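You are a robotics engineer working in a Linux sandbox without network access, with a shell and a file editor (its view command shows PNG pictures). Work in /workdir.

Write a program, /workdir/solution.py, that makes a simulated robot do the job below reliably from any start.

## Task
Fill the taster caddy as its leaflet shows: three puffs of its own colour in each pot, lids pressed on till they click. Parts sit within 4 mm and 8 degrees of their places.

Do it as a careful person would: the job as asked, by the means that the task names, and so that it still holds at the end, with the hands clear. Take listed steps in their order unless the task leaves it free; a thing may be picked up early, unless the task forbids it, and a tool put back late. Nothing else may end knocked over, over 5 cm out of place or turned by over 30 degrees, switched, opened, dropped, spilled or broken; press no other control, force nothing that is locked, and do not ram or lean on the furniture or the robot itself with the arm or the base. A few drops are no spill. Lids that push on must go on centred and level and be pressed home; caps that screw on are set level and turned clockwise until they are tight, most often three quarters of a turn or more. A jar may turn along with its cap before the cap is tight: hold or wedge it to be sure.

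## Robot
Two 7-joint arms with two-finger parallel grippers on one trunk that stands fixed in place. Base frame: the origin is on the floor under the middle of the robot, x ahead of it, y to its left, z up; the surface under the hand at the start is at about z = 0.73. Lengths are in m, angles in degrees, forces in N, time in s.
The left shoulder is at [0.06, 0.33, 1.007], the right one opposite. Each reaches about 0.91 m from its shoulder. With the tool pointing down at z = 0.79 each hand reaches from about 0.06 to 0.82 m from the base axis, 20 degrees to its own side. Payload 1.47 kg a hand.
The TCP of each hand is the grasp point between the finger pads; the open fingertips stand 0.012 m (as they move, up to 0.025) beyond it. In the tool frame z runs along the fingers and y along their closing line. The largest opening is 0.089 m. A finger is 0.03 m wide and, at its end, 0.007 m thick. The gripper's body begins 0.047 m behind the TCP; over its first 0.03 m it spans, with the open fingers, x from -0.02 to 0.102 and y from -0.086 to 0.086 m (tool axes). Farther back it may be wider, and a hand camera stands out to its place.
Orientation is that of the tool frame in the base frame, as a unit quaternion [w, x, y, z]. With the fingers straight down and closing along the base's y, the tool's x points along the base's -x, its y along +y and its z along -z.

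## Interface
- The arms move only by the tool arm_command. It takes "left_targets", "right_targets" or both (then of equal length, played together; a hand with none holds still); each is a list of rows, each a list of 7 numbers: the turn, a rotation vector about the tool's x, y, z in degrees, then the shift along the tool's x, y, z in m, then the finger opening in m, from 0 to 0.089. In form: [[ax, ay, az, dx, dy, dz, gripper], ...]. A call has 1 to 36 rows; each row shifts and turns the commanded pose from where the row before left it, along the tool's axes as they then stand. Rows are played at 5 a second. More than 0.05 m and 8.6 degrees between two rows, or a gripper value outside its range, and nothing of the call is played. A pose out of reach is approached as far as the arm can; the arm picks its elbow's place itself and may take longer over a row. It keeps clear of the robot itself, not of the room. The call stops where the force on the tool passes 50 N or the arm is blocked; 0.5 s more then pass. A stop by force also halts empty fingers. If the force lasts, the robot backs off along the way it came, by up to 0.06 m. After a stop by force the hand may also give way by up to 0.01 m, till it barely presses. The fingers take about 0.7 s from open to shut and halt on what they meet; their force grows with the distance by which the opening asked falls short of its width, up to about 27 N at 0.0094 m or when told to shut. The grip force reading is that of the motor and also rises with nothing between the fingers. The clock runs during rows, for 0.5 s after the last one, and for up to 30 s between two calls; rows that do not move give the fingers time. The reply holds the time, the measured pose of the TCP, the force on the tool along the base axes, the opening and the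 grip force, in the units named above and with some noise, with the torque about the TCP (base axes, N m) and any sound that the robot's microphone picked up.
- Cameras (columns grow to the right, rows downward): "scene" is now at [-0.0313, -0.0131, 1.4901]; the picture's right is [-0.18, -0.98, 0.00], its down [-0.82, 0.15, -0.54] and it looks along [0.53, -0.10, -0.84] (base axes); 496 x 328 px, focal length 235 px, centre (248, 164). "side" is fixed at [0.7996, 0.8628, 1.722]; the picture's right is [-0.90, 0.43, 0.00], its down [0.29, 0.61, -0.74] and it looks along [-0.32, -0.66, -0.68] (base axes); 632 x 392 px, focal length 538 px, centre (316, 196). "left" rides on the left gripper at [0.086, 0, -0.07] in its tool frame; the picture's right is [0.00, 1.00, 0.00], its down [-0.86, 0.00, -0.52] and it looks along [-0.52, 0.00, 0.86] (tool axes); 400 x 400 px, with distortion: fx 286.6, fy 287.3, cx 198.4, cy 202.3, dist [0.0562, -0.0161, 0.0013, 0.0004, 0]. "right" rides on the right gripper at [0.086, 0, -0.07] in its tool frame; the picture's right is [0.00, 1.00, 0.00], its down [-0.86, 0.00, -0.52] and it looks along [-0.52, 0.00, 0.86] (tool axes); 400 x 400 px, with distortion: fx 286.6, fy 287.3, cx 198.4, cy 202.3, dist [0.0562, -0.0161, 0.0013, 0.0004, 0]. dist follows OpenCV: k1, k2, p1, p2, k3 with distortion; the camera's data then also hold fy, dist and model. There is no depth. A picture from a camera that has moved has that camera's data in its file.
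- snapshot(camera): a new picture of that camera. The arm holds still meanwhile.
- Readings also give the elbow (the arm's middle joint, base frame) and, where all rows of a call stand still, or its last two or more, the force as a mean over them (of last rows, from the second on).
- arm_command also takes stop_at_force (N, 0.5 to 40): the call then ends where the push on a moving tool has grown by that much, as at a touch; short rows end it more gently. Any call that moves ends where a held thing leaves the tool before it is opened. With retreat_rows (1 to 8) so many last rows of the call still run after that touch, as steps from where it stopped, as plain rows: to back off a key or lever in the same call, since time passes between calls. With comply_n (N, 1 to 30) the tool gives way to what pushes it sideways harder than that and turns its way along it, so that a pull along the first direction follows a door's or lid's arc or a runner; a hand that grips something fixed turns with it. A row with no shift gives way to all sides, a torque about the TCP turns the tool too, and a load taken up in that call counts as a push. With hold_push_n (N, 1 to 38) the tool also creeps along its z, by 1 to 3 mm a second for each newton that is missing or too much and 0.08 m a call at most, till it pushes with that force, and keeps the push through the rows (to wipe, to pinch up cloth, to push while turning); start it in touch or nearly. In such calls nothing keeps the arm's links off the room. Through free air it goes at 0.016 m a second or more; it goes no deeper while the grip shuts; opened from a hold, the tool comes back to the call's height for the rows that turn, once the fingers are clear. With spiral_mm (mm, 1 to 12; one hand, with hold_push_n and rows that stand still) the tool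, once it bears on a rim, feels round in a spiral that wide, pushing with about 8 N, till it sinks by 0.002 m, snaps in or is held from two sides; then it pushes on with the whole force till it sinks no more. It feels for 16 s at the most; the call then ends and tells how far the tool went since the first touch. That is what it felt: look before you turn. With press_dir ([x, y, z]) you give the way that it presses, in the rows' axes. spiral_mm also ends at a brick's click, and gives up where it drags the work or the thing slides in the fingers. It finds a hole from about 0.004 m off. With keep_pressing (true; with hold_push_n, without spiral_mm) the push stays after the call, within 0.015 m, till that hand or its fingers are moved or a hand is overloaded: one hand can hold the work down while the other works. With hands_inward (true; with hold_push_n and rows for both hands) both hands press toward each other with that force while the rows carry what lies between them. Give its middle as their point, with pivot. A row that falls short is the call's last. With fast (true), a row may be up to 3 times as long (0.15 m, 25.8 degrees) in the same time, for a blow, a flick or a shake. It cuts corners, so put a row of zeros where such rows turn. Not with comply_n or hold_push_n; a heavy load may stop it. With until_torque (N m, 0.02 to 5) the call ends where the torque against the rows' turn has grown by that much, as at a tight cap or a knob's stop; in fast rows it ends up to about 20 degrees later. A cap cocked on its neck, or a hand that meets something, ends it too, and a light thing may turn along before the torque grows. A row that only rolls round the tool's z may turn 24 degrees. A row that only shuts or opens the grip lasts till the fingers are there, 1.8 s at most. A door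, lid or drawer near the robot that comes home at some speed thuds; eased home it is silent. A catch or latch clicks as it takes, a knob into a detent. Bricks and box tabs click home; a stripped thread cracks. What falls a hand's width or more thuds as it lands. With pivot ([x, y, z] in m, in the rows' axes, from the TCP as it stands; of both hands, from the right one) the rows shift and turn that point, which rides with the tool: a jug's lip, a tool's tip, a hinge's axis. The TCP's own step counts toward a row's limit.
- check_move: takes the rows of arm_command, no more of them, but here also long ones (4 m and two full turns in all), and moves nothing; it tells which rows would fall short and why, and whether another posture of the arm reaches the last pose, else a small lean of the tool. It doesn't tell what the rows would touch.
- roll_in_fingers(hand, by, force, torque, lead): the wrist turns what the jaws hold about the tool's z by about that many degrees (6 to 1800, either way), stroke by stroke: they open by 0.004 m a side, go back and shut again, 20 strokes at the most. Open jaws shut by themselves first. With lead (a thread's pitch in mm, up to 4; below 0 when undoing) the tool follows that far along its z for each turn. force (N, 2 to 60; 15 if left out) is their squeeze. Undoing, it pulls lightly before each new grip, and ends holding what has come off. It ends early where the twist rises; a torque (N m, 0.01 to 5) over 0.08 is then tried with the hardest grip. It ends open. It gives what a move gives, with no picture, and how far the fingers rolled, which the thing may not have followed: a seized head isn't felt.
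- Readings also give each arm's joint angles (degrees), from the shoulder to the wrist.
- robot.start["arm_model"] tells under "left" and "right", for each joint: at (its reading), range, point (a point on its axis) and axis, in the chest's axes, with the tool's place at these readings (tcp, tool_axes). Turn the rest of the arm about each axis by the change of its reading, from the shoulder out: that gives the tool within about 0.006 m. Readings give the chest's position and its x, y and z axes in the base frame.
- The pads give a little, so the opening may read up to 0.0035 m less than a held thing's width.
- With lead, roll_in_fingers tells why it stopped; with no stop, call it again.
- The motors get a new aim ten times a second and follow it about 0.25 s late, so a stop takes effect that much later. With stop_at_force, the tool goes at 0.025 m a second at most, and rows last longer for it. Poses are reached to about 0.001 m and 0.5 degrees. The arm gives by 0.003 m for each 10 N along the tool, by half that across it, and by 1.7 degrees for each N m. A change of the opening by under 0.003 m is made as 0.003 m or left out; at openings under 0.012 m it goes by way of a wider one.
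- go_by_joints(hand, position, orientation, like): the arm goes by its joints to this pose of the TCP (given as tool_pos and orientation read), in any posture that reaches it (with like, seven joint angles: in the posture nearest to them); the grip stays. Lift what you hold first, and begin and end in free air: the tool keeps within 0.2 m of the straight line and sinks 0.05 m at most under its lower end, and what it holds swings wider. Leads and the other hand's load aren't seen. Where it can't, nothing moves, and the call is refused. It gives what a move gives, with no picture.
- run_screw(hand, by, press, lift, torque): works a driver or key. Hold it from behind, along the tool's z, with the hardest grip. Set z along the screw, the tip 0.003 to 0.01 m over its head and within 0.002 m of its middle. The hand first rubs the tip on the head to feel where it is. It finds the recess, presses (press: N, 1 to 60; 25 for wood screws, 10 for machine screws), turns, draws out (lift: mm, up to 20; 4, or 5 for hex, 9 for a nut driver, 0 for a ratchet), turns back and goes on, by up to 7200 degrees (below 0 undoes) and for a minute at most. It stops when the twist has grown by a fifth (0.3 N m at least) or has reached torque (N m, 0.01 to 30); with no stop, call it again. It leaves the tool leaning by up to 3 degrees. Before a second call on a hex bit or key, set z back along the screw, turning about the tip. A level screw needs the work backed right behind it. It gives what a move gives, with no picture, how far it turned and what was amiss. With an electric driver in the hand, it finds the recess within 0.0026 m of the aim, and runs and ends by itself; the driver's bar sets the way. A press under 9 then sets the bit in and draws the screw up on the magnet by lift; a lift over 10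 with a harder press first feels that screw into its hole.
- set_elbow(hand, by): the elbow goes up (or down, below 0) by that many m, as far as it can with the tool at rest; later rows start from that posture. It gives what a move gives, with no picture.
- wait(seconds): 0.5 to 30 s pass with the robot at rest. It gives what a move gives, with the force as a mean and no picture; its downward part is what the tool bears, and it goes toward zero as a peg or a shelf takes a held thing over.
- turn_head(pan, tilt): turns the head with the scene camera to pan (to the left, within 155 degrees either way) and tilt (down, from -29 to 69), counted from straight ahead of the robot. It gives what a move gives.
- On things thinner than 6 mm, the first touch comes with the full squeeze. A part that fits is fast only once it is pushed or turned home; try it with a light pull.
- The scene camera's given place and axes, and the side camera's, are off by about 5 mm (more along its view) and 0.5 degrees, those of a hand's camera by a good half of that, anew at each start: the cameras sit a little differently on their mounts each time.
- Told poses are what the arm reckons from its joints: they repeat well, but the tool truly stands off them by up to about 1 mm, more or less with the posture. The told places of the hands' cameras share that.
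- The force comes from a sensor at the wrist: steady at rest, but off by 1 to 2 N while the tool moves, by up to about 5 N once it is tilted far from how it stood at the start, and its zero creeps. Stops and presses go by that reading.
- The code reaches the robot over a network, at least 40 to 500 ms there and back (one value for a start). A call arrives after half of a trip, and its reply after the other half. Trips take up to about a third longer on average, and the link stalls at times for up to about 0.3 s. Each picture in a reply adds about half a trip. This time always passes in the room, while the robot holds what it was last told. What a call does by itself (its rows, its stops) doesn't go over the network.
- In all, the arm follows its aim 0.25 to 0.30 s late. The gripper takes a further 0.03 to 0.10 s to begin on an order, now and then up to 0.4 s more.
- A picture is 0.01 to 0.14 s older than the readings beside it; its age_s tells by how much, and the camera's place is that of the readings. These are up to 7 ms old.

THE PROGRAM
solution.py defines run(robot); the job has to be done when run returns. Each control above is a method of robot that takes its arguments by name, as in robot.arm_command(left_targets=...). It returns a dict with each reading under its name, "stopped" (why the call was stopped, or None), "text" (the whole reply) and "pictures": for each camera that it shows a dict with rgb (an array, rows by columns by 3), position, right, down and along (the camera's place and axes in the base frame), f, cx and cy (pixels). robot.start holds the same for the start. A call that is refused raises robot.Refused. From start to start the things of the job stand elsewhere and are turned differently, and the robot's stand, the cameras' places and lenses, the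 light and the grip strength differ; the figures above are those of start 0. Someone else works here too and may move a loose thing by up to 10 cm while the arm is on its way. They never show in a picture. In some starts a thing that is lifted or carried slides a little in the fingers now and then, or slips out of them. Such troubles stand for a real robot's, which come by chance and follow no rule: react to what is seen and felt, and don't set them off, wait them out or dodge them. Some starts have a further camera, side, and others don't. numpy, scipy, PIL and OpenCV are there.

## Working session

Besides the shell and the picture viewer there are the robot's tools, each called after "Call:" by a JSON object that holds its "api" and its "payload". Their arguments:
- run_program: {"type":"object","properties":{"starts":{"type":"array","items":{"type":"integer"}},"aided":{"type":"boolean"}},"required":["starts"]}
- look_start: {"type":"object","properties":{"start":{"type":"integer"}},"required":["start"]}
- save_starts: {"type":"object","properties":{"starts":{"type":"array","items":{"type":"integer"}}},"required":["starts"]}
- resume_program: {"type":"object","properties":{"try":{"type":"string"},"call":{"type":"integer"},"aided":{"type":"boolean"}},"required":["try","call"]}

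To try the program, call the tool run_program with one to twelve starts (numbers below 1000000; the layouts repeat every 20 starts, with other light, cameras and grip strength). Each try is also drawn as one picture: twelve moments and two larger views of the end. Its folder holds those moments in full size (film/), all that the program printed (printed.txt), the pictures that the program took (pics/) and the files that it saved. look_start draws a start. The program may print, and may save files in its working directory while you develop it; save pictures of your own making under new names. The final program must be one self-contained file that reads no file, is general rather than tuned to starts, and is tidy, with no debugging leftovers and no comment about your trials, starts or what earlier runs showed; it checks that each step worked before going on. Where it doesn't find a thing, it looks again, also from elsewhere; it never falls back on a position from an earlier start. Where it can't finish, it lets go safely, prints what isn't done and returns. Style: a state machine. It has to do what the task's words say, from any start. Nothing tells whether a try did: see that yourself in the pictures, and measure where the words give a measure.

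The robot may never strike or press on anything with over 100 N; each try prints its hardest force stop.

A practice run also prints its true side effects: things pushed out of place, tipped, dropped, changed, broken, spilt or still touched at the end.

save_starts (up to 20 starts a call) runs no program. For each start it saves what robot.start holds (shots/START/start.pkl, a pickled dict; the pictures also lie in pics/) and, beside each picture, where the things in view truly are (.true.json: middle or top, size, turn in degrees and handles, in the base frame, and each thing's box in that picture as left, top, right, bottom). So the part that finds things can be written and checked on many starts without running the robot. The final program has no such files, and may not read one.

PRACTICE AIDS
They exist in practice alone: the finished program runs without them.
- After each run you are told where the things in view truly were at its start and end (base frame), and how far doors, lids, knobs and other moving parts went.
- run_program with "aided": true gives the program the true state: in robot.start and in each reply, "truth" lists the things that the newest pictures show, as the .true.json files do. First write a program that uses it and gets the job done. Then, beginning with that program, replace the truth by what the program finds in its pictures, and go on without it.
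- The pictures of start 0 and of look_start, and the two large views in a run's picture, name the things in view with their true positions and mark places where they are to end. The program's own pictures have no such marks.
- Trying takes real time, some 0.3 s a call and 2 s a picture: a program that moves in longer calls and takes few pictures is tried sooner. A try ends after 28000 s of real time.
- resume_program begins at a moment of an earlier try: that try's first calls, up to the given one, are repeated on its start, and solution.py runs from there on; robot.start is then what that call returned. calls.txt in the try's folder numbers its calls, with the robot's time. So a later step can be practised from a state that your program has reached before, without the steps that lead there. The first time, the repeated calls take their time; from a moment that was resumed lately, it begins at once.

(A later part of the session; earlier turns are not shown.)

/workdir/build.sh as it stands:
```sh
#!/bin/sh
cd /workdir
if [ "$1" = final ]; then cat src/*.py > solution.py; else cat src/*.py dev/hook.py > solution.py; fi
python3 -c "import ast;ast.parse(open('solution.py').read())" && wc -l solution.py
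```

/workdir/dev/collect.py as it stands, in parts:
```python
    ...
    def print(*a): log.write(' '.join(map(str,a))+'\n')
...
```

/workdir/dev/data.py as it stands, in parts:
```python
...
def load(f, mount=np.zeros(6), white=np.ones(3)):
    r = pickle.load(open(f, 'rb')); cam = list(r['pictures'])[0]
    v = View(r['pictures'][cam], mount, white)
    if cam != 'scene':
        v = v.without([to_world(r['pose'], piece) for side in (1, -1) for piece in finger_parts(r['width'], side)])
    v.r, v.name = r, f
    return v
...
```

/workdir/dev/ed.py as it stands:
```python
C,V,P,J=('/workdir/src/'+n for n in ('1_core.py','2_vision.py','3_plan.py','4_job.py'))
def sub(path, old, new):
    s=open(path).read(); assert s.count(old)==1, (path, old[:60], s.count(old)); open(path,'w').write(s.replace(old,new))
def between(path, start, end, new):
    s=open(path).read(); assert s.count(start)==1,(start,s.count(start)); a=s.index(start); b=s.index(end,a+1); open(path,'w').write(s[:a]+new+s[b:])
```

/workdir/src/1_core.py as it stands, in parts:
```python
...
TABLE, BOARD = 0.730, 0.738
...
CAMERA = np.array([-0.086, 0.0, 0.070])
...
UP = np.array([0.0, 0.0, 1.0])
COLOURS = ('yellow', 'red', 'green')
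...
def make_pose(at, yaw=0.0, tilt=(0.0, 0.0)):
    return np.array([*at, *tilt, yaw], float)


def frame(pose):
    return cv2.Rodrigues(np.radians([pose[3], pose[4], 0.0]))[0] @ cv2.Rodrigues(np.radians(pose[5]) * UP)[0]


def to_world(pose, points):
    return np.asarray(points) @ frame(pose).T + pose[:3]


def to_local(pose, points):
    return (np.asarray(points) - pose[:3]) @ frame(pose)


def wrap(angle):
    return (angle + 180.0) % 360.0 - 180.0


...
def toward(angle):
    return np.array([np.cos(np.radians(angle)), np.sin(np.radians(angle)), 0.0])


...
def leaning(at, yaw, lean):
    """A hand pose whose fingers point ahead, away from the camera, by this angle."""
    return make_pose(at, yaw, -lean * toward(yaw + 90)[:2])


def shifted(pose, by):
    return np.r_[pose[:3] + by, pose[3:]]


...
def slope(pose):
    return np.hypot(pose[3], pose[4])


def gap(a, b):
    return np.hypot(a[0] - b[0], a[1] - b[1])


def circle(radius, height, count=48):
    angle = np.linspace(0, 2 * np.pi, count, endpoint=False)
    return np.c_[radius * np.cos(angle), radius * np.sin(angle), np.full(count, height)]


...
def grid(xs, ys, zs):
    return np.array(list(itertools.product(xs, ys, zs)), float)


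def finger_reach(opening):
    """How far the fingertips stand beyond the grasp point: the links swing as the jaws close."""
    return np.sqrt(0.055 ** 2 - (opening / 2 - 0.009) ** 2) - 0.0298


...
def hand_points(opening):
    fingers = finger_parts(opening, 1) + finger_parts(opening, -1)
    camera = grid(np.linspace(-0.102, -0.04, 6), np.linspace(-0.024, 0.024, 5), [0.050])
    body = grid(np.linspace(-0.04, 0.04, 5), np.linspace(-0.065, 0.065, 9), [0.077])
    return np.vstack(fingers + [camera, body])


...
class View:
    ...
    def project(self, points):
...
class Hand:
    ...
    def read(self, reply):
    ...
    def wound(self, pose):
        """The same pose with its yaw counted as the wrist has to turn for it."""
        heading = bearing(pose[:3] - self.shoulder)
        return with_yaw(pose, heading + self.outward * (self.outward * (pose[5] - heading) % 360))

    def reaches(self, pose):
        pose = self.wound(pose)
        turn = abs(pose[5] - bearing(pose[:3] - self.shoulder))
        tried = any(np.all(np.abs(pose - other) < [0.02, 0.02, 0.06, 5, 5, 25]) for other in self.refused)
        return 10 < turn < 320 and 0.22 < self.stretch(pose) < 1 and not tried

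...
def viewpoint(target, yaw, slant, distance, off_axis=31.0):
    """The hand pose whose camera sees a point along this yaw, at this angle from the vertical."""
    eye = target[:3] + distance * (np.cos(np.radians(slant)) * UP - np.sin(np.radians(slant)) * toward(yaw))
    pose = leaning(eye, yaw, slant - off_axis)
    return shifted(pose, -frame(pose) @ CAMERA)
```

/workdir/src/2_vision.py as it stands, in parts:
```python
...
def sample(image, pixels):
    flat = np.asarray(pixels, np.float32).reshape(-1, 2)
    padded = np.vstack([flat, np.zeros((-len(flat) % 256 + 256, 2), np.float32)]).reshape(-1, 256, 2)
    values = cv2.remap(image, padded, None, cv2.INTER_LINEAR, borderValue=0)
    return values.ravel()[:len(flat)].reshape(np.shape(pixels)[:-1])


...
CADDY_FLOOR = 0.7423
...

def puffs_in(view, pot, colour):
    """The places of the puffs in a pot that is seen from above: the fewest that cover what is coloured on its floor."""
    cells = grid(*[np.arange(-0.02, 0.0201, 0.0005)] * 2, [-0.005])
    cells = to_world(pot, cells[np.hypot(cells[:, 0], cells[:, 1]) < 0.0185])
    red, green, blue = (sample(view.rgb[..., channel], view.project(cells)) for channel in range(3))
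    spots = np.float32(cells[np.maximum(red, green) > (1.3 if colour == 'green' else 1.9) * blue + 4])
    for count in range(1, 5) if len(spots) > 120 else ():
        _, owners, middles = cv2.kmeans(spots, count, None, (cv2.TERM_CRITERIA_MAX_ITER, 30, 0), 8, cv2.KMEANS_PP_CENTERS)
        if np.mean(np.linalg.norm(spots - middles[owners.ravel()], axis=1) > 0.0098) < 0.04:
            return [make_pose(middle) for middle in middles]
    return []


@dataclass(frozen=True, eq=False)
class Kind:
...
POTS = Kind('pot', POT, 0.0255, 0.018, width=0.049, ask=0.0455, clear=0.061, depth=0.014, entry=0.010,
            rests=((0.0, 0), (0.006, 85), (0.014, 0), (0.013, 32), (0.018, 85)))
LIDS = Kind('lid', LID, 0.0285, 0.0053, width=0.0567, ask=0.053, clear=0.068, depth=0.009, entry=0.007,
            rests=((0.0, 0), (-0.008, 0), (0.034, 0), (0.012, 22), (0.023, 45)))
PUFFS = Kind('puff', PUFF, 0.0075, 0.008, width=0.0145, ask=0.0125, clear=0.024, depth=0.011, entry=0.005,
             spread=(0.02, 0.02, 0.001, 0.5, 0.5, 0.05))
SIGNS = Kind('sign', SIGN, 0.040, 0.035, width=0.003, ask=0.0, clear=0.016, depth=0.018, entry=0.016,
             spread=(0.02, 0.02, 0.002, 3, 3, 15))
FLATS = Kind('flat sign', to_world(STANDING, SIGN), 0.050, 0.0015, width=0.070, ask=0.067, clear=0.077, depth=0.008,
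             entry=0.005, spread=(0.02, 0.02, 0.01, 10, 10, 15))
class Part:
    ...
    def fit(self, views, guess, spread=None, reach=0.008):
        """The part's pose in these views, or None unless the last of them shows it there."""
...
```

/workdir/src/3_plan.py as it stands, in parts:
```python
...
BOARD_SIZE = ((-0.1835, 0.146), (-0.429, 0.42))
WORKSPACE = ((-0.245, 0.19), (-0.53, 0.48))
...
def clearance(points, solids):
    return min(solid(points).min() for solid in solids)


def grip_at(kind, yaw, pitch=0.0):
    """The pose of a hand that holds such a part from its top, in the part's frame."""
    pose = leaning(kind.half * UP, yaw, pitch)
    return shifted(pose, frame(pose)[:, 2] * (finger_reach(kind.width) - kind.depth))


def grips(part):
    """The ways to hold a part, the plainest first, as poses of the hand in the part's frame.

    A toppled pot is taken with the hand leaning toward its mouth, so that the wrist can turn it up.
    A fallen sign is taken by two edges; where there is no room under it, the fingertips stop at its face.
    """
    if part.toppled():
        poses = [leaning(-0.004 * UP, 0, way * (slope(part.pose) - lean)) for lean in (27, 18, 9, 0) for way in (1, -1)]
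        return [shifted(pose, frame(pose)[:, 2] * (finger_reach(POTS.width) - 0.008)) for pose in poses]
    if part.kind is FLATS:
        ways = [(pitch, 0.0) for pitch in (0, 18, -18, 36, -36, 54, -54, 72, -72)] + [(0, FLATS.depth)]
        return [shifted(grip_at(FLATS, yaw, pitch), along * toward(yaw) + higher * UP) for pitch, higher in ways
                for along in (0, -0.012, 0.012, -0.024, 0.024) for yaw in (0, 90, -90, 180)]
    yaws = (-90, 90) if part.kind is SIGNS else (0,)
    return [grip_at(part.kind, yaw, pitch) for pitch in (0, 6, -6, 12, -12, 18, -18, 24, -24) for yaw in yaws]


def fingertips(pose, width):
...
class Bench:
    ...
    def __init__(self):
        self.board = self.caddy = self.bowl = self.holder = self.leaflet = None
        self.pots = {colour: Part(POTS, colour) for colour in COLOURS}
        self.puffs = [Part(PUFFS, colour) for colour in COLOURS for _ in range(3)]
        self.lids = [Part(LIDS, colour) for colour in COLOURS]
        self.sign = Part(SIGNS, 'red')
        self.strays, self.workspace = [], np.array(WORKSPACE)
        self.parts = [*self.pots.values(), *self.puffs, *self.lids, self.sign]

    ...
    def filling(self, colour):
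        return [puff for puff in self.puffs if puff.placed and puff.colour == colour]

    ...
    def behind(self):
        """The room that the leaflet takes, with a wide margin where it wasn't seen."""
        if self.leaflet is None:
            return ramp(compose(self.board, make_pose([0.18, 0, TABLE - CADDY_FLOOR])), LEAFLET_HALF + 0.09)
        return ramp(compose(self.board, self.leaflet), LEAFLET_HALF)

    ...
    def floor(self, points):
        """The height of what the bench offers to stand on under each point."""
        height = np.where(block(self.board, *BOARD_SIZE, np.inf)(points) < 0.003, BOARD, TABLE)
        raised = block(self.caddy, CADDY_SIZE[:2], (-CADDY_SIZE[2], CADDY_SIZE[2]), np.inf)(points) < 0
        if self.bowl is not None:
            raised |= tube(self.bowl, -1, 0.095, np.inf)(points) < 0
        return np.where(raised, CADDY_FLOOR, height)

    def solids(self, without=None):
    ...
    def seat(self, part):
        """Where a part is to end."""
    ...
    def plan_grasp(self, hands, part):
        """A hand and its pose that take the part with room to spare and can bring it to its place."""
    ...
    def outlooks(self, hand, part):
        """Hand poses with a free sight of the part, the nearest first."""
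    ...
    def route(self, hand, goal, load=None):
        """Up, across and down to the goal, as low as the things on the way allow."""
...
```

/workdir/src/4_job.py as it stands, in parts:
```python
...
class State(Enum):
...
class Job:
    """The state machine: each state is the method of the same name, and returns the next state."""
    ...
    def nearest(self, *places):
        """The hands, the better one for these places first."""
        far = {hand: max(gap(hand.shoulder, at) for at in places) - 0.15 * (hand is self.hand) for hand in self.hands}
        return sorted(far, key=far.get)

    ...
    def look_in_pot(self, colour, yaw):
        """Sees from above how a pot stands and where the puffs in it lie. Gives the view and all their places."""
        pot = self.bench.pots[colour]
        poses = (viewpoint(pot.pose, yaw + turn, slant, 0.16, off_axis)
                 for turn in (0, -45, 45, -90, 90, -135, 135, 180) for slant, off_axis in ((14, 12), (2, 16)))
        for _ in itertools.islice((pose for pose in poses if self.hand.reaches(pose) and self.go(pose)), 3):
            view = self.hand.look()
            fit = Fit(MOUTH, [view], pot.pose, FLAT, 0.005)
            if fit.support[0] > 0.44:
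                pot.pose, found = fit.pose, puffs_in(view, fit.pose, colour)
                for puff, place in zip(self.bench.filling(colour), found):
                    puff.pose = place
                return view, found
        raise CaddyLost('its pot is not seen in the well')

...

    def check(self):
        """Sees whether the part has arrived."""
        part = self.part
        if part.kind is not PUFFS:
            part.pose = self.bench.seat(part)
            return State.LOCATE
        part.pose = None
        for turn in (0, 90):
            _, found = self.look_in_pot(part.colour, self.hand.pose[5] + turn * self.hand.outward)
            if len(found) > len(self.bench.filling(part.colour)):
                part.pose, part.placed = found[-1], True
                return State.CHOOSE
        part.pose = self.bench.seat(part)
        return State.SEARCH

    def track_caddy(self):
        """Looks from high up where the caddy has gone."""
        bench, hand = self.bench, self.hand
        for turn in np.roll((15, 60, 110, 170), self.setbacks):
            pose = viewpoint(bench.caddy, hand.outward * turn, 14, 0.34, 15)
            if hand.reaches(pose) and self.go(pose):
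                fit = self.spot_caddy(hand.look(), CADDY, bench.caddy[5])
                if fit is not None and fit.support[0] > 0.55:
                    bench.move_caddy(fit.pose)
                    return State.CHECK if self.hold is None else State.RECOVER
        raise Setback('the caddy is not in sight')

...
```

```bash
cd /workdir && cat > dev/reach.py <<'E'
import json,sys,multiprocessing as mp
exec(open('/workdir/dev/data.py').read())
N={'cheese pot':0,'chilli pot':1,'seaweed pot':2,'yellow pot lid':12,'red pot lid':13,'green pot lid':14,'taster sign':15}
def one(args):
    s,seed=args; rng=np.random.default_rng(seed*20+s); T={}
    for f in glob.glob(f'/workdir/shots/{s}/pics/*.true.json'):
        for a in json.load(open(f))['things']:
            if a['name'] in N: T[N[a['name']]]=np.array(a['centre'])
    if len(T)<7: return []
    out=[]
    for k in (0,1,2,12,13,14):
        j=Job(FakeRobot); b=j.bench; b.board=b.caddy=make_pose([*(T[15][:2]-[0.098,-0.25]),CADDY_FLOOR]); b.bowl=make_pose([*(b.caddy[:2]+[-0.018,0.275]),BOARD])
        b.leaflet=make_pose([0.19,0,TABLE-CADDY_FLOOR])
        for i,c in T.items(): b.parts[i].pose=make_pose(c,-90*(i==15))
        b.holder=b.sign.pose
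        for i in T:
            if i<k: b.parts[i].pose=b.seat(b.parts[i]); b.parts[i].placed=True
        p=b.parts[k]; at=T[k]+rng.uniform(0.06,0.1)*toward(rng.uniform(0,360))
        at[2]=b.floor(at[None])[0]+p.kind.half; p.pose=make_pose(at)
        ring=to_world(p.pose,circle(p.kind.radius+0.003,0))
        if b.floor(ring).max()>BOARD or clearance(ring,[b.behind()]+b.solids(p)[2:])<0.003: continue
        if to_local(b.caddy,at)[0]<-0.25: continue
        hand,g=b.plan_grasp(j.nearest(p.pose,b.caddy),p); h=j.nearest(p.pose)[0]
        O=b.outlooks(h,p); spread=max([abs(wrap(a[5]-c[5])) for a in O for c in O],default=-1)
        out.append((s,p.kind.name,at.round(3).tolist(),round(gap(at,h.shoulder),3),None if g is None else round(slope(g)),round(spread),round(clearance(ring,b.solids(p)),3)))
    return out
if __name__=='__main__':
    with mp.Pool(4) as pool: R=sum(pool.map(one,[(s,k) for s in range(20) for k in range(int(sys.argv[1]))]),[])
    print(len(R),'cases;',sum(r[4] is None for r in R),'without a grip;',sum(r[5]<56 for r in R),'without two outlooks')
    for r in sorted(R,key=lambda r:-r[3]):
        if r[4] is None or r[5]<56 or r[4]>24: print(r)
E
nproc; time OMP_NUM_THREADS=1 python3 dev/reach.py 10
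```

```text
2
961 cases; 38 without a grip; 6 without two outlooks
(1, 'lid', [0.862, -0.404, 0.735], np.float64(0.805), None, 15, np.float64(0.059))
(1, 'lid', [0.849, -0.398, 0.735], np.float64(0.792), None, 30, np.float64(0.048))
(1, 'lid', [0.848, -0.405, 0.735], np.float64(0.792), None, 30, np.float64(0.048))
(1, 'lid', [0.795, -0.498, 0.735], np.float64(0.754), 12, 45, np.float64(0.04))
(14, 'lid', [0.801, -0.408, 0.735], np.float64(0.745), 12, 30, np.float64(0.03))
(14, 'lid', [0.787, -0.307, 0.735], np.float64(0.727), None, 120, np.float64(0.031))
(14, 'lid', [0.784, -0.381, 0.735], np.float64(0.726), None, 60, np.float64(0.058))
(19, 'lid', [0.734, -0.455, 0.735], np.float64(0.686), None, 135, np.float64(0.078))
(14, 'lid', [0.73, -0.465, 0.735], np.float64(0.684), 0, 45, np.float64(0.058))
(1, 'lid', [0.69, -0.513, 0.735], np.float64(0.657), None, 90, np.float64(0.025))
(16, 'lid', [0.679, -0.197, 0.735], np.float64(0.633), None, 165, np.float64(0.02))
(10, 'lid', [0.679, -0.248, 0.735], np.float64(0.625), None, 180, np.float64(0.022))
(10, 'lid', [0.677, -0.338, 0.735], np.float64(0.617), None, 120, np.float64(0.051))
(14, 'lid', [0.662, -0.42, 0.735], np.float64(0.608), None, 105, np.float64(0.019))
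(11, 'lid', [0.653, -0.416, 0.735], np.float64(0.599), None, 120, np.float64(0.023))
(14, 'lid', [0.614, -0.422, 0.735], np.float64(0.562), None, 180, np.float64(0.023))
(16, 'lid', [0.612, -0.316, 0.735], np.float64(0.552), None, 150, np.float64(0.023))
(4, 'lid', [0.579, -0.373, 0.735], np.float64(0.521), None, 135, np.float64(0.015))
(8, 'lid', [0.289, 0.086, 0.735], np.float64(0.475), None, 180, np.float64(0.105))
(10, 'lid', [0.529, -0.364, 0.735], np.float64(0.47), None, 180, np.float64(0.024))
(14, 'lid', [0.429, -0.039, 0.735], np.float64(0.47), None, 180, np.float64(0.116))
(5, 'lid', [0.529, -0.317, 0.735], np.float64(0.469), None, 150, np.float64(0.022))
(8, 'lid', [0.287, 0.064, 0.735], np.float64(0.454), None, 180, np.float64(0.108))
(12, 'lid', [0.477, -0.473, 0.735], np.float64(0.441), None, 180, np.float64(0.047))
(3, 'lid', [0.5, -0.317, 0.735], np.float64(0.44), None, 150, np.float64(0.021))
(2, 'lid', [0.49, -0.413, 0.735], np.float64(0.438), None, 180, np.float64(0.085))
(17, 'lid', [0.467, -0.474, 0.735], np.float64(0.432), None, 180, np.float64(0.057))
(15, 'lid', [0.449, -0.513, 0.735], np.float64(0.43), None, 180, np.float64(0.075))
(9, 'lid', [0.279, 0.031, 0.735], np.float64(0.422), None, 180, np.float64(0.116))
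(3, 'lid', [0.478, -0.324, 0.735], np.float64(0.418), None, 180, np.float64(0.017))
(18, 'lid', [0.477, -0.367, 0.735], np.float64(0.418), None, 180, np.float64(0.022))
(0, 'lid', [0.45, -0.416, 0.735], np.float64(0.399), None, 180, np.float64(0.034))
(14, 'lid', [0.435, -0.195, 0.735], np.float64(0.398), None, 180, np.float64(0.11))
(9, 'lid', [0.416, -0.463, 0.735], np.float64(0.38), None, 180, np.float64(0.059))
(19, 'lid', [0.386, -0.326, 0.735], np.float64(0.326), None, 180, np.float64(0.111))
(9, 'lid', [0.286, -0.098, 0.735], np.float64(0.323), None, 180, np.float64(0.109))
(7, 'lid', [0.234, -0.074, 0.735], np.float64(0.31), None, 180, np.float64(0.11))
(12, 'lid', [0.334, -0.202, 0.735], np.float64(0.303), None, 180, np.float64(0.11))
(15, 'lid', [0.339, -0.243, 0.735], np.float64(0.293), None, 180, np.float64(0.105))
(15, 'lid', [0.328, -0.374, 0.735], np.float64(0.272), None, 180, np.float64(0.139))
(13, 'lid', [0.231, -0.333, 0.735], np.float64(0.171), None, 180, np.float64(0.146))
real	0m26.543s
user	0m51.541s
sys	0m0.094s
```

```bash
cd /workdir && python3 - <<'E'
exec(open('dev/ed.py').read())
sub(P,"""def grips(part):
""","""def corner_grip(kind, pitch):
    \"\"\"The pose of a leaning hand that holds a low part with the lower corners of its fingertips, in the part's frame.\"\"\"
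    pose, side = leaning(np.zeros(3), 0, pitch), -np.sign(pitch)
    corner = to_world(pose, [0.015 * side, 0, -finger_reach(kind.width)])
    return shifted(pose, [0.006 * side, 0, 0.002 - kind.half] - corner)


def grips(part):
""")
sub(P,"""    yaws = (-90, 90) if part.kind is SIGNS else (0,)
    return [grip_at(part.kind, yaw, pitch) for pitch in (0, 6, -6, 12, -12, 18, -18, 24, -24) for yaw in yaws]
""","""    yaws = (-90, 90) if part.kind is SIGNS else (0,)
    plain = [grip_at(part.kind, yaw, pitch) for pitch in (0, 6, -6, 12, -12, 18, -18, 24, -24) for yaw in yaws]
    return plain + [corner_grip(LIDS, pitch) for pitch in (-14, 14, -21, -28, -35) if part.kind is LIDS]
""")
between(V,"def puffs_in(","@dataclass",'''def coloured_floor(view, pot, colour):
    """The spots of a pot's floor, each of a quarter of a square millimetre, that puffs hide in a view from above."""
    cells = grid(*[np.arange(-0.02, 0.0201, 0.0005)] * 2, [-0.005])
    cells = to_world(pot, cells[np.hypot(cells[:, 0], cells[:, 1]) < 0.0185])
    red, green, blue = (sample(view.rgb[..., channel], view.project(cells)) for channel in range(3))
    return np.float32(cells[np.maximum(red, green) > (1.3 if colour == 'green' else 1.9) * blue + 4])


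def puffs_on(spots):
    """The places of the fewest puffs that cover these spots."""
    for count in range(1, 5) if len(spots) > 120 else ():
        _, owners, middles = cv2.kmeans(spots, count, None, (cv2.TERM_CRITERIA_MAX_ITER, 30, 0), 8, cv2.KMEANS_PP_CENTERS)
        if np.mean(np.linalg.norm(spots - middles[owners.ravel()], axis=1) > 0.0098) < 0.04:
            return [make_pose(middle) for middle in middles]
    return []


''')
sub(J,"""Gives the view and all their places.\"\"\"""","""Gives the view and the spots they cover.\"\"\"""")
sub(J,"""                pot.pose, found = fit.pose, puffs_in(view, fit.pose, colour)
                for puff, place in zip(self.bench.filling(colour), found):
                    puff.pose = place
                return view, found
""","""                pot.pose, spots = fit.pose, coloured_floor(view, fit.pose, colour)
                for puff, place in zip(self.bench.filling(colour), puffs_on(spots)):
                    puff.pose = place
                return view, spots
""")
between(J,"    def check(self):","    def track_caddy",'''    def check(self):
        """Sees whether the part has arrived. A puff that lies on another shows only by the colour that it adds."""
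        bench, part = self.bench, self.part
        if part.kind is not PUFFS:
            part.pose = bench.seat(part)
            return State.LOCATE
        part.pose = None
        for turn in (0, 90):
            _, spots = self.look_in_pot(part.colour, self.hand.pose[5] + turn * self.hand.outward)
            found, inside = puffs_on(spots), bench.filling(part.colour)
            if len(found) > len(inside) or (found and len(spots) > bench.covered[part.colour] + 300):
                for puff, place in zip(inside + [part], itertools.cycle(found)):
                    puff.pose, puff.placed = place, True
                bench.covered[part.colour] = len(spots)
                return State.CHOOSE
        part.pose = bench.seat(part)
        return State.SEARCH

''')
sub(P,"""        self.strays, self.workspace = [], np.array(WORKSPACE)
""","""        self.covered = dict.fromkeys(COLOURS, 0)
        self.strays, self.workspace = [], np.array(WORKSPACE)
""")
sub('dev/reach.py',"""        ring=to_world""","""        x,y,_=to_local(b.caddy,at); (x0,x1),(y0,y1)=BOARD_SIZE; d,way=max((x-x1,0),(x0-x,180),(y0-y,270)); R=p.kind.radius if k>3 else 0.022
        if 0<d<R:
            t=np.degrees(np.arctan(0.008/(R+d))); p.pose=make_pose([*at[:2],TABLE+R*np.sin(np.radians(t))+p.kind.half*np.cos(np.radians(t))],0,t*toward(way+90)[:2]); at=p.pose[:3]
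        ring=to_world""")
E
grep -n "puffs_in" src/*.py dev/hook.py; sed -i 's/round(gap(at,h.shoulder),3)/round(float(gap(at,h.shoulder)),3)/; s/round(clearance(ring,b.solids(p)),3)/round(float(clearance(ring,b.solids(p))),3),round(slope(p.pose))/; s/Pool(4)/Pool(2)/' dev/reach.py; time OMP_NUM_THREADS=1 python3 dev/reach.py 60
```

```text
5773 cases; 3 without a grip; 30 without two outlooks
(1, 'lid', [0.873, -0.443, 0.735], 0.821, 35, -1, 0.079, 0)
(1, 'lid', [0.869, -0.462, 0.735], 0.819, 35, -1, 0.077, 0)
(1, 'lid', [0.86, -0.429, 0.735], 0.806, 28, 0, 0.065, 0)
(1, 'lid', [0.862, -0.404, 0.735], 0.805, 28, 15, 0.059, 0)
(1, 'lid', [0.854, -0.436, 0.735], 0.801, 28, 0, 0.066, 0)
(1, 'lid', [0.853, -0.425, 0.735], 0.799, 28, 0, 0.06, 0)
(1, 'lid', [0.852, -0.419, 0.735], 0.797, 28, 0, 0.056, 0)
(1, 'lid', [0.849, -0.398, 0.735], 0.792, 21, 30, 0.048, 0)
(1, 'lid', [0.848, -0.405, 0.735], 0.792, 21, 30, 0.048, 0)
(1, 'lid', [0.851, -0.371, 0.735], 0.792, 28, 15, 0.032, 0)
(1, 'lid', [0.84, -0.395, 0.735], 0.783, 21, 30, 0.04, 0)
(1, 'lid', [0.841, -0.344, 0.735], 0.781, None, 75, 0.006, 0)
(1, 'lid', [0.834, -0.362, 0.735], 0.775, 35, 90, 0.023, 0)
(1, 'lid', [0.821, -0.464, 0.735], 0.773, 21, 30, 0.074, 0)
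(19, 'lid', [0.829, -0.353, 0.735], 0.769, None, 0, 0.014, 0)
(1, 'lid', [0.809, -0.476, 0.735], 0.763, 12, 30, 0.062, 0)
(1, 'lid', [0.806, -0.488, 0.735], 0.762, 12, 30, 0.051, 0)
(1, 'lid', [0.796, -0.506, 0.74], 0.756, 18, 45, 0.032, 9)
(1, 'lid', [0.8, -0.478, 0.739], 0.755, 16, 30, 0.06, 8)
(1, 'lid', [0.795, -0.498, 0.74], 0.754, 18, 45, 0.04, 9)
(1, 'lid', [0.809, -0.358, 0.735], 0.75, 12, 15, 0.008, 0)
(19, 'lid', [0.809, -0.344, 0.735], 0.749, None, 75, 0.005, 0)
(14, 'lid', [0.801, -0.408, 0.735], 0.745, 12, 30, 0.03, 0)
(1, 'lid', [0.775, -0.495, 0.742], 0.734, 16, 45, 0.043, 14)
(14, 'lid', [0.794, -0.336, 0.74], 0.734, 9, 45, 0.06, 9)
(1, 'lid', [0.771, -0.483, 0.743], 0.727, 6, 45, 0.055, 0)
(14, 'lid', [0.78, -0.404, 0.741], 0.724, 16, 45, 0.034, 12)
(14, 'lid', [0.768, -0.408, 0.743], 0.712, 6, 45, 0.03, 0)
(14, 'lid', [0.767, -0.4, 0.743], 0.71, 6, 45, 0.038, 0)
(2, 'pot', [0.746, -0.46, 0.748], 0.698, 0, 45, 0.061, 0)
(14, 'lid', [0.746, -0.438, 0.735], 0.694, 12, 45, 0.0, 0)
(11, 'lid', [0.75, -0.275, 0.739], 0.692, 2, 45, 0.008, 8)
(14, 'lid', [0.73, -0.465, 0.735], 0.684, 0, 45, 0.058, 0)
real	2m42.765s
user	5m13.157s
sys	0m0.188s
```

```bash
cd /workdir && python3 - <<'E'
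exec(open('dev/ed.py').read())
between(P,"    def outlooks(self","    def route(self",'''    def outlooks(self, hand, part):
        """Hand poses with a free sight of the part, the nearest first; last those from farther off."""
        solids, points, found = self.solids(part), hand_points(hand.width), []
        slant, near = {PUFFS: (35, 0.175), FLATS: (35, 0.21)}.get(part.kind, (48, 0.2))
        yaws = np.arange(0, 360, 15) + (part.pose[5] if part.kind is SIGNS else 0)
        for yaw, distance in itertools.product(yaws, (near, near + 0.07)):
            pose = hand.wound(viewpoint(part.pose, yaw, slant, distance))
            eye = to_local(part.pose, to_world(pose, CAMERA)) / distance
            facing = {SIGNS: abs(eye[0]) > 0.55, FLATS: abs(eye[2]) > 0.5, POTS: abs(eye[2]) < 0.86}.get(part.kind, True)
            if facing and hand.reaches(pose) and clearance(to_world(pose, points), solids) > 0.012:
                sight = np.linspace(part.pose[:3] + part.kind.half * UP, to_world(pose, CAMERA), 40)[6:]
                found.append(((distance, clearance(sight, solids) < 0.008, abs(pose[5] - hand.pose[5])), pose))
        return [pose for _, pose in sorted(found, key=lambda option: option[0])]

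''')
E
cat dev/exp4.py; OMP_NUM_THREADS=1 python3 dev/reach.py 30 | head -24
```

```text
# ---- experiment: drops of the sign
_run = run
def run(robot):
    rng = np.random.default_rng(int(abs(robot.start['right_tool_pos'][0]) * 1e4) + SEED)
    carry, choose, done = Job.carry, Job.choose, {'n': 0}
    def choose2(job):
        for p in job.bench.puffs:
            if not p.placed: p.placed, p.pose = True, None
        return choose(job)
    def carry2(job):
        part, hand, b = job.part, job.hand, job.bench
        if done['n'] >= DROPS or part.kind is not SIGNS: return carry(job)
        done['n'] += 1; job.setbacks = 0; job.refuted = []
        stance = job.plan_stance(); above = shifted(stance, (part.kind.entry + 0.014) * UP)
        if done['n'] > 1: job.go(shifted(above, [0.02, -0.16, 0.0])); f0 = 0
        path = job.route(above); f = rng.uniform(0.4, 1.0)
        mid = path[0] + f * (path[1] - path[0])
        n = len(hand.rows([path[0], mid], 0.03))
        rows = hand.rows([path[0], mid, path[1]], 0.03)[:n + 2] + hand.rest(3)
        for r in rows[n - 2:]: r[6] = 0.008
        hand.play(rows); hand.grip = 0.008
        LOG('DROPPED', part, round(f, 2)); job.mind_hold(); LOG('still held'); return carry(job)
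    Job.carry, Job.choose = carry2, choose2
    _run(robot)
SEED, DROPS = 5, 3
2891 cases; 3 without a grip; 2 without two outlooks
(1, 'lid', [0.873, -0.443, 0.735], 0.821, 35, 75, 0.079, 0)
(1, 'lid', [0.862, -0.404, 0.735], 0.805, 28, 30, 0.059, 0)
(1, 'lid', [0.854, -0.436, 0.735], 0.801, 28, 75, 0.066, 0)
(1, 'lid', [0.851, -0.371, 0.735], 0.792, 28, 90, 0.032, 0)
(1, 'lid', [0.841, -0.344, 0.735], 0.781, None, 90, 0.006, 0)
(1, 'lid', [0.834, -0.362, 0.735], 0.775, 35, 105, 0.023, 0)
(19, 'lid', [0.829, -0.353, 0.735], 0.769, None, 105, 0.014, 0)
(1, 'lid', [0.795, -0.498, 0.74], 0.754, 18, 45, 0.04, 9)
(19, 'lid', [0.809, -0.344, 0.735], 0.749, None, 120, 0.005, 0)
```

```bash
cd /workdir && cat > dev/exp5.py <<'E'

# ---- experiment: corner grips for lids
_run = run
def run(robot):
    choose, plain = Job.choose, grips
    def choose2(job):
        for p in job.bench.puffs:
            if not p.placed: p.placed, p.pose = True, None
        return choose(job)
    order = {'yellow': (-35, -28), 'red': (-21, 14, -28), 'green': (14, -28)}
    def grips2(part):
        return [corner_grip(LIDS, p) for p in order[part.colour]] + plain(part) if part.kind is LIDS else plain(part)
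    Job.choose = choose2; globals()['grips'] = grips2
    _run(robot)
E
./build.sh && cat dev/exp5.py >> solution.py
```

```text
1771 solution.py
```

Call:
{"api": "run_program", "payload": {"starts": [101,14,19,7], "aided": true}}

```text
start 101: the program ran to its end; ended at 586 s after 383 calls; force stops 0; side effects: none; picture: runs/033_start101/film.png
truly, at the start (base frame, m): cheese pot middle [0.451, -0.245, 0.756], turned -147.0 degrees; cheese puff middle [0.59, 0.257, 0.75], turned 48.0 degrees; cheese puff middle [0.549, 0.205, 0.75], turned -173.0 degrees; cheese puff middle [0.617, 0.219, 0.75], turned 59.0 degrees; chilli pot middle [0.454, -0.445, 0.756], turned -28.0 degrees; chilli puff middle [0.581, 0.192, 0.75], turned 155.0 degrees; chilli puff middle [0.564, 0.147, 0.75], turned 119.0 degrees; chilli puff middle [0.622, 0.175, 0.75], turned -62.0 degrees; seaweed pot middle [0.553, -0.465, 0.756], turned 142.0 degrees; seaweed puff middle [0.651, 0.244, 0.75], turned 173.0 degrees; seaweed puff middle [0.671, 0.184, 0.75], turned 153.0 degrees; seaweed puff middle [0.63, 0.133, 0.75], turned -161.0 degrees; taster sign middle [0.724, -0.33, 0.773], turned -90.0 degrees; yellow pot lid middle [0.66, -0.291, 0.743], turned 50.0 degrees; red pot lid middle [0.781, -0.418, 0.742], turned -7.0 degrees; green pot lid middle [0.633, -0.445, 0.743], turned -90.0 degrees
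truly, at the end (base frame, m): cheese pot middle [0.626, -0.005, 0.76], turned -128.0 degrees; cheese puff middle [0.59, 0.257, 0.75], turned 48.0 degrees; cheese puff middle [0.549, 0.205, 0.75], turned -173.0 degrees; cheese puff middle [0.617, 0.219, 0.75], turned 59.0 degrees; chilli pot middle [0.626, -0.081, 0.76], turned 13.0 degrees; chilli puff middle [0.581, 0.192, 0.75], turned 155.0 degrees; chilli puff middle [0.564, 0.147, 0.75], turned 119.0 degrees; chilli puff middle [0.622, 0.175, 0.75], turned -62.0 degrees; seaweed pot middle [0.626, -0.158, 0.76], turned 162.0 degrees; seaweed puff middle [0.651, 0.244, 0.75], turned 173.0 degrees; seaweed puff middle [0.672, 0.185, 0.75], turned 153.0 degrees; seaweed puff middle [0.63, 0.133, 0.75], turned -161.0 degrees; taster sign middle [0.685, -0.082, 0.777], turned -90.0 degrees; yellow pot lid middle [0.626, -0.005, 0.775], turned 140.0 degrees; red pot lid middle [0.626, -0.081, 0.775], turned 124.0 degrees; green pot lid middle [0.626, -0.158, 0.775], turned -61.0 degrees
16 of 16

start 14: the program ran to its end; ended at 680 s after 409 calls; force stops 0; side effects: none; picture: runs/033_start14/film.png
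truly, at the start (base frame, m): cheese pot middle [0.554, -0.421, 0.754], turned 130.0 degrees; cheese puff middle [0.59, 0.357, 0.75], turned 48.0 degrees; cheese puff middle [0.549, 0.305, 0.75], turned -173.0 degrees; cheese puff middle [0.617, 0.319, 0.75], turned 59.0 degrees; chilli pot middle [0.437, -0.32, 0.755], turned 176.0 degrees; chilli puff middle [0.581, 0.292, 0.75], turned 155.0 degrees; chilli puff middle [0.564, 0.247, 0.75], turned 119.0 degrees; chilli puff middle [0.622, 0.275, 0.75], turned -62.0 degrees; seaweed pot middle [0.55, -0.323, 0.756], turned 85.0 degrees; seaweed puff middle [0.651, 0.344, 0.75], turned 173.0 degrees; seaweed puff middle [0.671, 0.284, 0.75], turned 153.0 degrees; seaweed puff middle [0.63, 0.233, 0.75], turned -161.0 degrees; taster sign middle [0.724, -0.23, 0.773], turned -90.0 degrees; yellow pot lid middle [0.454, -0.107, 0.743], turned -102.0 degrees; red pot lid middle [0.713, -0.368, 0.743], turned -166.0 degrees; green pot lid middle [0.633, -0.345, 0.743], turned -90.0 degrees
truly, at the end (base frame, m): cheese pot middle [0.626, 0.097, 0.76], turned -131.0 degrees; cheese puff middle [0.59, 0.357, 0.75], turned 48.0 degrees; cheese puff middle [0.549, 0.305, 0.75], turned -173.0 degrees; cheese puff middle [0.617, 0.319, 0.75], turned 59.0 degrees; chilli pot middle [0.626, 0.019, 0.76], turned -115.0 degrees; chilli puff middle [0.581, 0.292, 0.75], turned 155.0 degrees; chilli puff middle [0.564, 0.247, 0.75], turned 119.0 degrees; chilli puff middle [0.622, 0.275, 0.75], turned -62.0 degrees; seaweed pot middle [0.626, -0.056, 0.76], turned 115.0 degrees; seaweed puff middle [0.651, 0.344, 0.75], turned 173.0 degrees; seaweed puff middle [0.672, 0.285, 0.75], turned 153.0 degrees; seaweed puff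 middle [0.63, 0.233, 0.75], turned -161.0 degrees; taster sign middle [0.681, 0.02, 0.777], turned -90.0 degrees; yellow pot lid middle [0.626, 0.097, 0.775], turned -133.0 degrees; red pot lid middle [0.626, 0.019, 0.775], turned -116.0 degrees; green pot lid middle [0.626, -0.056, 0.775], turned -61.0 degrees
16 of 16

start 19: the program ran to its end; ended at 458 s after 332 calls; force stops 0; side effects: none; picture: runs/033_start19/film.png
truly, at the start (base frame, m): cheese pot middle [0.443, -0.021, 0.756], turned -56.0 degrees; cheese puff middle [0.54, 0.257, 0.75], turned 48.0 degrees; cheese puff middle [0.499, 0.205, 0.75], turned -173.0 degrees; cheese puff middle [0.567, 0.219, 0.75], turned 59.0 degrees; chilli pot middle [0.568, -0.25, 0.756], turned 172.0 degrees; chilli puff middle [0.531, 0.192, 0.75], turned 155.0 degrees; chilli puff middle [0.514, 0.147, 0.75], turned 119.0 degrees; chilli puff middle [0.572, 0.175, 0.75], turned -62.0 degrees; seaweed pot middle [0.483, -0.445, 0.756], turned -90.0 degrees; seaweed puff middle [0.601, 0.244, 0.75], turned 173.0 degrees; seaweed puff middle [0.621, 0.185, 0.75], turned 153.0 degrees; seaweed puff middle [0.58, 0.133, 0.75], turned -161.0 degrees; taster sign middle [0.674, -0.33, 0.773], turned -90.0 degrees; yellow pot lid middle [0.39, -0.287, 0.743], turned 94.0 degrees; red pot lid middle [0.729, -0.36, 0.742], turned -38.0 degrees; green pot lid middle [0.475, -0.364, 0.743], turned -43.0 degrees
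truly, at the end (base frame, m): cheese pot middle [0.576, -0.005, 0.76], turned -47.0 degrees; cheese puff middle [0.54, 0.257, 0.75], turned 48.0 degrees; cheese puff middle [0.499, 0.205, 0.75], turned -173.0 degrees; cheese puff middle [0.567, 0.219, 0.75], turned 59.0 degrees; chilli pot middle [0.575, -0.079, 0.76], turned -157.0 degrees; chilli puff middle [0.531, 0.192, 0.75], turned 155.0 degrees; chilli puff middle [0.514, 0.147, 0.75], turned 119.0 degrees; chilli puff middle [0.572, 0.175, 0.75], turned -62.0 degrees; seaweed pot middle [0.577, -0.155, 0.76], turned -49.0 degrees; seaweed puff middle [0.601, 0.244, 0.75], turned 173.0 degrees; seaweed puff middle [0.622, 0.185, 0.75], turned 153.0 degrees; seaweed puff middle [0.58, 0.133, 0.75], turned -161.0 degrees; taster sign middle [0.633, -0.08, 0.777], turned -90.0 degrees; yellow pot lid middle [0.576, -0.005, 0.775], turned 64.0 degrees; red pot lid middle [0.575, -0.079, 0.775], turned 73.0 degrees; green pot lid middle [0.577, -0.155, 0.775], turned -13.0 degrees
16 of 16

start 7: the program ran to its end; ended at 680 s after 411 calls; force stops 0; side effects: none; picture: runs/033_start7/film.png
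truly, at the start (base frame, m): cheese pot middle [0.23, 0.096, 0.753], turned 84.0 degrees; cheese puff middle [0.39, 0.407, 0.75], turned 49.0 degrees; cheese puff middle [0.349, 0.355, 0.75], turned -173.0 degrees; cheese puff middle [0.417, 0.369, 0.75], turned 59.0 degrees; chilli pot middle [0.279, -0.132, 0.756], turned 39.0 degrees; chilli puff middle [0.381, 0.342, 0.75], turned 155.0 degrees; chilli puff middle [0.364, 0.297, 0.75], turned 119.0 degrees; chilli puff middle [0.422, 0.325, 0.75], turned -62.0 degrees; seaweed pot middle [0.362, -0.283, 0.756], turned 178.0 degrees; seaweed puff middle [0.451, 0.394, 0.75], turned 173.0 degrees; seaweed puff middle [0.471, 0.335, 0.75], turned 153.0 degrees; seaweed puff middle [0.43, 0.283, 0.75], turned -161.0 degrees; taster sign middle [0.524, -0.18, 0.773], turned -90.0 degrees; yellow pot lid middle [0.256, -0.014, 0.743], turned -62.0 degrees; red pot lid middle [0.433, -0.205, 0.743], turned -90.0 degrees; green pot lid middle [0.433, -0.295, 0.743], turned -90.0 degrees
truly, at the end (base frame, m): cheese pot middle [0.426, 0.147, 0.76], turned 115.0 degrees; cheese puff middle [0.39, 0.407, 0.75], turned 49.0 degrees; cheese puff middle [0.349, 0.355, 0.75], turned -173.0 degrees; cheese puff middle [0.417, 0.369, 0.75], turned 59.0 degrees; chilli pot middle [0.427, 0.07, 0.76], turned 30.0 degrees; chilli puff middle [0.381, 0.342, 0.75], turned 155.0 degrees; chilli puff middle [0.364, 0.297, 0.75], turned 119.0 degrees; chilli puff middle [0.422, 0.325, 0.75], turned -62.0 degrees; seaweed pot middle [0.426, -0.006, 0.76], turned -173.0 degrees; seaweed puff middle [0.451, 0.394, 0.75], turned 173.0 degrees; seaweed puff middle [0.472, 0.335, 0.75], turned 153.0 degrees; seaweed puff middle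 [0.43, 0.283, 0.75], turned -161.0 degrees; taster sign middle [0.483, 0.071, 0.777], turned -90.0 degrees; yellow pot lid middle [0.426, 0.147, 0.775], turned -73.0 degrees; red pot lid middle [0.427, 0.07, 0.775], turned -120.0 degrees; green pot lid middle [0.426, -0.006, 0.775], turned -50.0 degrees
16 of 16
```

```bash
cd /workdir && for s in 101 14 19 7; do echo "== $s"; grep -E "lid|!!|stopped|MOVED|check " runs/033_start$s/log.txt | grep -vE "insert|\] check the|press" | sed 's/ | pot.*//' | cut -c1-175; done
```

```text
== 101
[17 28s]    check left hand would fall short: row 4 (row 4: the arm is stretched; short by 0.074 m and 0.0 degrees; no clear posture reaches the last pose from here; it does w
[163 255s] !! GRASP, the green pot: it is not between the fingers
[168 260s]    MOVED seaweed pot [0.553, -0.465, 0.756] -> [0.549, -0.368, 0.756] tilt 0
[214 324s] locate the yellow lid -> GRASP #48 at [ 0.6605 -0.2912  0.7439] err [ 0.5 -0.2  0.9] tilt 0/0
[228 345s] grasp the yellow lid -> CARRY #49  right hand [  18.  -31. -150.] w 0.0569 hold [  8.6   0.  -22.2] [ -0.1 -35.1   0. ]
[233 354s] carry the yellow lid -> INSERT #50 at [ 0.6266 -0.0025  0.7991] err [-27.4  53.5 -27.9] tilt 0/37
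[246 373s] locate the yellow lid -> PRESS #52 at [ 0.6263 -0.003   0.7773] err [0.3 0.  0.3] tilt 1/0
[268 408s] locate the red lid -> GRASP #54 at [ 0.7812 -0.4185  0.7422] err [ 0.2 -0.5  0.2] tilt 13/13
[278 427s] grasp the red lid -> CARRY #55  right hand [  -0.   -9. -180.] w 0.0564 hold [  8.7   0.  -21. ] [ -0.1 -21.5   0. ]
[283 436s] carry the red lid -> INSERT #56 at [ 0.6257 -0.0809  0.7989] err [-38.3  44.1 -28.1] tilt 0/24
[293 452s] locate the red lid -> PRESS #58 at [ 0.6258 -0.0789  0.7776] err [-0.2  0.1  0.6] tilt 0/0
[310 476s] locate the green lid -> GRASP #60 at [ 0.6332 -0.4453  0.7438] err [ 0.2 -0.3  0.8] tilt 1/0
[322 493s] grasp the green lid -> CARRY #61  right hand [-13.  -2. -80.] w 0.0569 hold [ -8.4   0.  -20.2] [ 0.2 13.7  0. ]
[327 500s] carry the green lid -> INSERT #62 at [ 0.6275 -0.1564  0.7997] err [-25.5  33.6 -29.3] tilt 0/11
[337 516s] locate the green lid -> PRESS #64 at [ 0.6274 -0.1561  0.7776] err [ 0.4 -0.1  0.6] tilt 1/0
[383 585s] !! The caddy is filled.
== 14
[17 30s]    check left hand would fall short: row 4 (row 4: the arm is stretched; short by 0.018 m and 0.0 degrees; no clear posture reaches the last pose from here; it does w
[32 59s]    check right hand would fall short: row 4 (row 4: the arm is stretched; short by 0.039 m and 0.0 degrees; no clear posture reaches the last pose from here; it does 
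[137 235s]    check right hand would fall short: row 2, 3 (row 2: the arm is stretched; short by 0.085 m and 8.0 degrees; another posture of the arm reaches the last pose)
[137 235s] !! CARRY, the red pot: the arm does not get to its place
[138 235s]    check right hand would fall short: row 2, 3 (row 2: the arm is stretched; short by 0.087 m and 5.0 degrees; another posture of the arm reaches the last pose)
[138 235s] !! CARRY, the red pot: the arm does not get to its place
[221 370s] locate the yellow lid -> GRASP #43 at [ 0.4538 -0.1073  0.7435] err [-0.2 -0.3  0.5] tilt 0/0
[237 394s] grasp the yellow lid -> CARRY #44  right hand [ 22.  27. -40.] w 0.0567 hold [  8.3   0.  -23. ] [  0.1 -35.    0. ]
[242 402s] carry the yellow lid -> INSERT #45 at [0.6262 0.0962 0.7984] err [-21.8  56.2 -27.6] tilt 0/36
[255 423s] locate the yellow lid -> PRESS #47 at [0.6261 0.0972 0.7771] err [0.1 0.2 0.1] tilt 1/0
[278 464s] locate the red lid -> GRASP #49 at [ 0.7129 -0.3679  0.7437] err [-0.1  0.1  0.7] tilt 0/0
[292 485s] grasp the red lid -> CARRY #50  right hand [  21.   -4. -100.] w 0.0567 hold [  8.3   0.  -21.1] [  0.1 -21.2   0. ]
[297 493s] carry the red lid -> INSERT #51 at [0.6253 0.0205 0.7984] err [-37.7  45.5 -27.6] tilt 0/24
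[310 514s] locate the red lid -> PRESS #53 at [0.6255 0.0203 0.777 ] err [-0.5  0.3  0. ] tilt 1/0
[331 545s] locate the green lid -> GRASP #55 at [ 0.6327 -0.3453  0.7434] err [-0.3 -0.3  0.4] tilt 0/0
[347 569s] grasp the green lid -> CARRY #56  right hand [-13.  -5. -70.] w 0.0567 hold [ -8.8   0.  -20.3] [-0.  13.7  0. ]
[352 577s] carry the green lid -> INSERT #57 at [ 0.6255 -0.0561  0.7993] err [-32.5  25.9 -29.7] tilt 0/11
[364 596s] locate the green lid -> PRESS #59 at [ 0.6262 -0.0559  0.777 ] err [-0.8  0.1  0. ] tilt 1/0
[409 680s] !! The caddy is filled.
== 19
[17 26s]    check left hand would fall short: row 4 (row 4: the arm is stretched; short by 0.038 m and 0.0 degrees; no clear posture reaches the last pose from here; it does w
[155 218s] locate the yellow lid -> GRASP #34 at [ 0.3895 -0.2869  0.7423] err [-0.5  0.1 -0.7] tilt 14/15
[166 235s] grasp the yellow lid -> CARRY #35  right hand [ 6. 20. -9.] w 0.0568 hold [  8.4   0.  -23.2] [ -0.4 -35.2   0. ]
[171 242s] carry the yellow lid -> INSERT #36 at [ 0.5759 -0.0044  0.798 ] err [-46.1  37.6 -29. ] tilt 0/39
[181 257s] locate the yellow lid -> PRESS #38 at [ 0.5764 -0.0042  0.7763] err [-0.6 -0.2 -0.7] tilt 0/0
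[202 286s] locate the red lid -> GRASP #40 at [ 0.729  -0.3601  0.7414] err [-0.  -0.1 -0.6] tilt 14/14
[218 307s] grasp the red lid -> CARRY #41  right hand [   4.   -7. -170.] w 0.0568 hold [  9.    0.  -20.7] [ -0.2 -20.9   0. ]
[223 315s] carry the red lid -> INSERT #42 at [ 0.576  -0.0775  0.7971] err [-38.   47.5 -30.9] tilt 0/23
[233 329s] locate the red lid -> PRESS #44 at [ 0.576  -0.0781  0.7767] err [-0.  -0.1 -0.3] tilt 1/0
[253 354s] locate the green lid -> GRASP #46 at [ 0.4745 -0.364   0.7432] err [-0.5 -0.   0.2] tilt 1/0
[269 373s] grasp the green lid -> CARRY #47  right hand [-13.  -2. -80.] w 0.0564 hold [ -7.7   0.  -19.8] [ 0.1 14.2  0. ]
[274 379s] carry the green lid -> INSERT #48 at [ 0.5763 -0.1553  0.7981] err [-25.7  33.7 -29.9] tilt 0/11
[287 396s] locate the green lid -> PRESS #50 at [ 0.5753 -0.1553  0.7765] err [-0.7 -0.3 -0.5] tilt 2/0
[332 458s] !! The caddy is filled.
== 7
[62 108s]    check left hand would fall short: row 2, 3 (row 2: the arm would meet the robot's body; short by 0.044 m and 4.0 degrees; no clear posture reaches the last pose f
[70 122s]    check right hand would fall short: row 2, 3 (row 2: the arm would meet the robot's body; short by 0.031 m and 1.0 degrees; no clear posture reaches the last pose 
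[81 141s]    check left hand would fall short: row 2, 3 (row 2: the arm would meet the robot's body; short by 0.077 m and 8.0 degrees; no clear posture reaches the last pose f
[220 368s] locate the yellow lid -> GRASP #52 at [ 0.2553 -0.0141  0.743 ] err [-0.7 -0.1  0. ] tilt 0/0
[236 393s] grasp the yellow lid -> CARRY #53  right hand [ 6. 34. -9.] w 0.0562 hold [  8.3   0.  -21.9] [ -0.4 -35.1   0. ]
[241 401s] carry the yellow lid -> INSERT #54 at [0.4256 0.1455 0.7979] err [-56.4  20.5 -28.1] tilt 0/37
[252 423s] locate the yellow lid -> PRESS #56 at [0.4264 0.1448 0.7772] err [-0.6 -0.2  0.2] tilt 2/0
[272 454s] locate the red lid -> GRASP #58 at [ 0.4327 -0.2053  0.7431] err [-0.3 -0.3  0.1] tilt 0/0
[288 478s] grasp the red lid -> CARRY #59  right hand [ 10.  18. -30.] w 0.057 hold [  7.9   0.  -20.4] [  0.1 -20.5   0. ]
[293 486s] carry the red lid -> INSERT #60 at [0.4263 0.0707 0.7981] err [-36.7  44.7 -30.9] tilt 0/22
[306 506s] locate the red lid -> PRESS #62 at [0.4259 0.071  0.7764] err [-0.1 -0.  -0.6] tilt 1/0
[321 528s]    stopped stopped in row 2 (right hand): the held thing left the tool; the comma w 0.0126
[327 537s] locate the green lid -> GRASP #64 at [ 0.4329 -0.2949  0.7429] err [-0.1  0.1 -0.1] tilt 0/0
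[345 568s] grasp the green lid -> CARRY #65  right hand [-13.  -5. -70.] w 0.057 hold [ -7.8   0.  -19.6] [-0.6 13.6  0. ]
[350 576s] carry the green lid -> INSERT #66 at [ 0.4259 -0.0049  0.7978] err [-38.1  22.1 -30.2] tilt 0/12
[362 594s] locate the green lid -> PRESS #68 at [ 0.4253 -0.0053  0.7768] err [-0.7 -0.3 -0.2] tilt 0/0
[411 679s] !! The caddy is filled.
```

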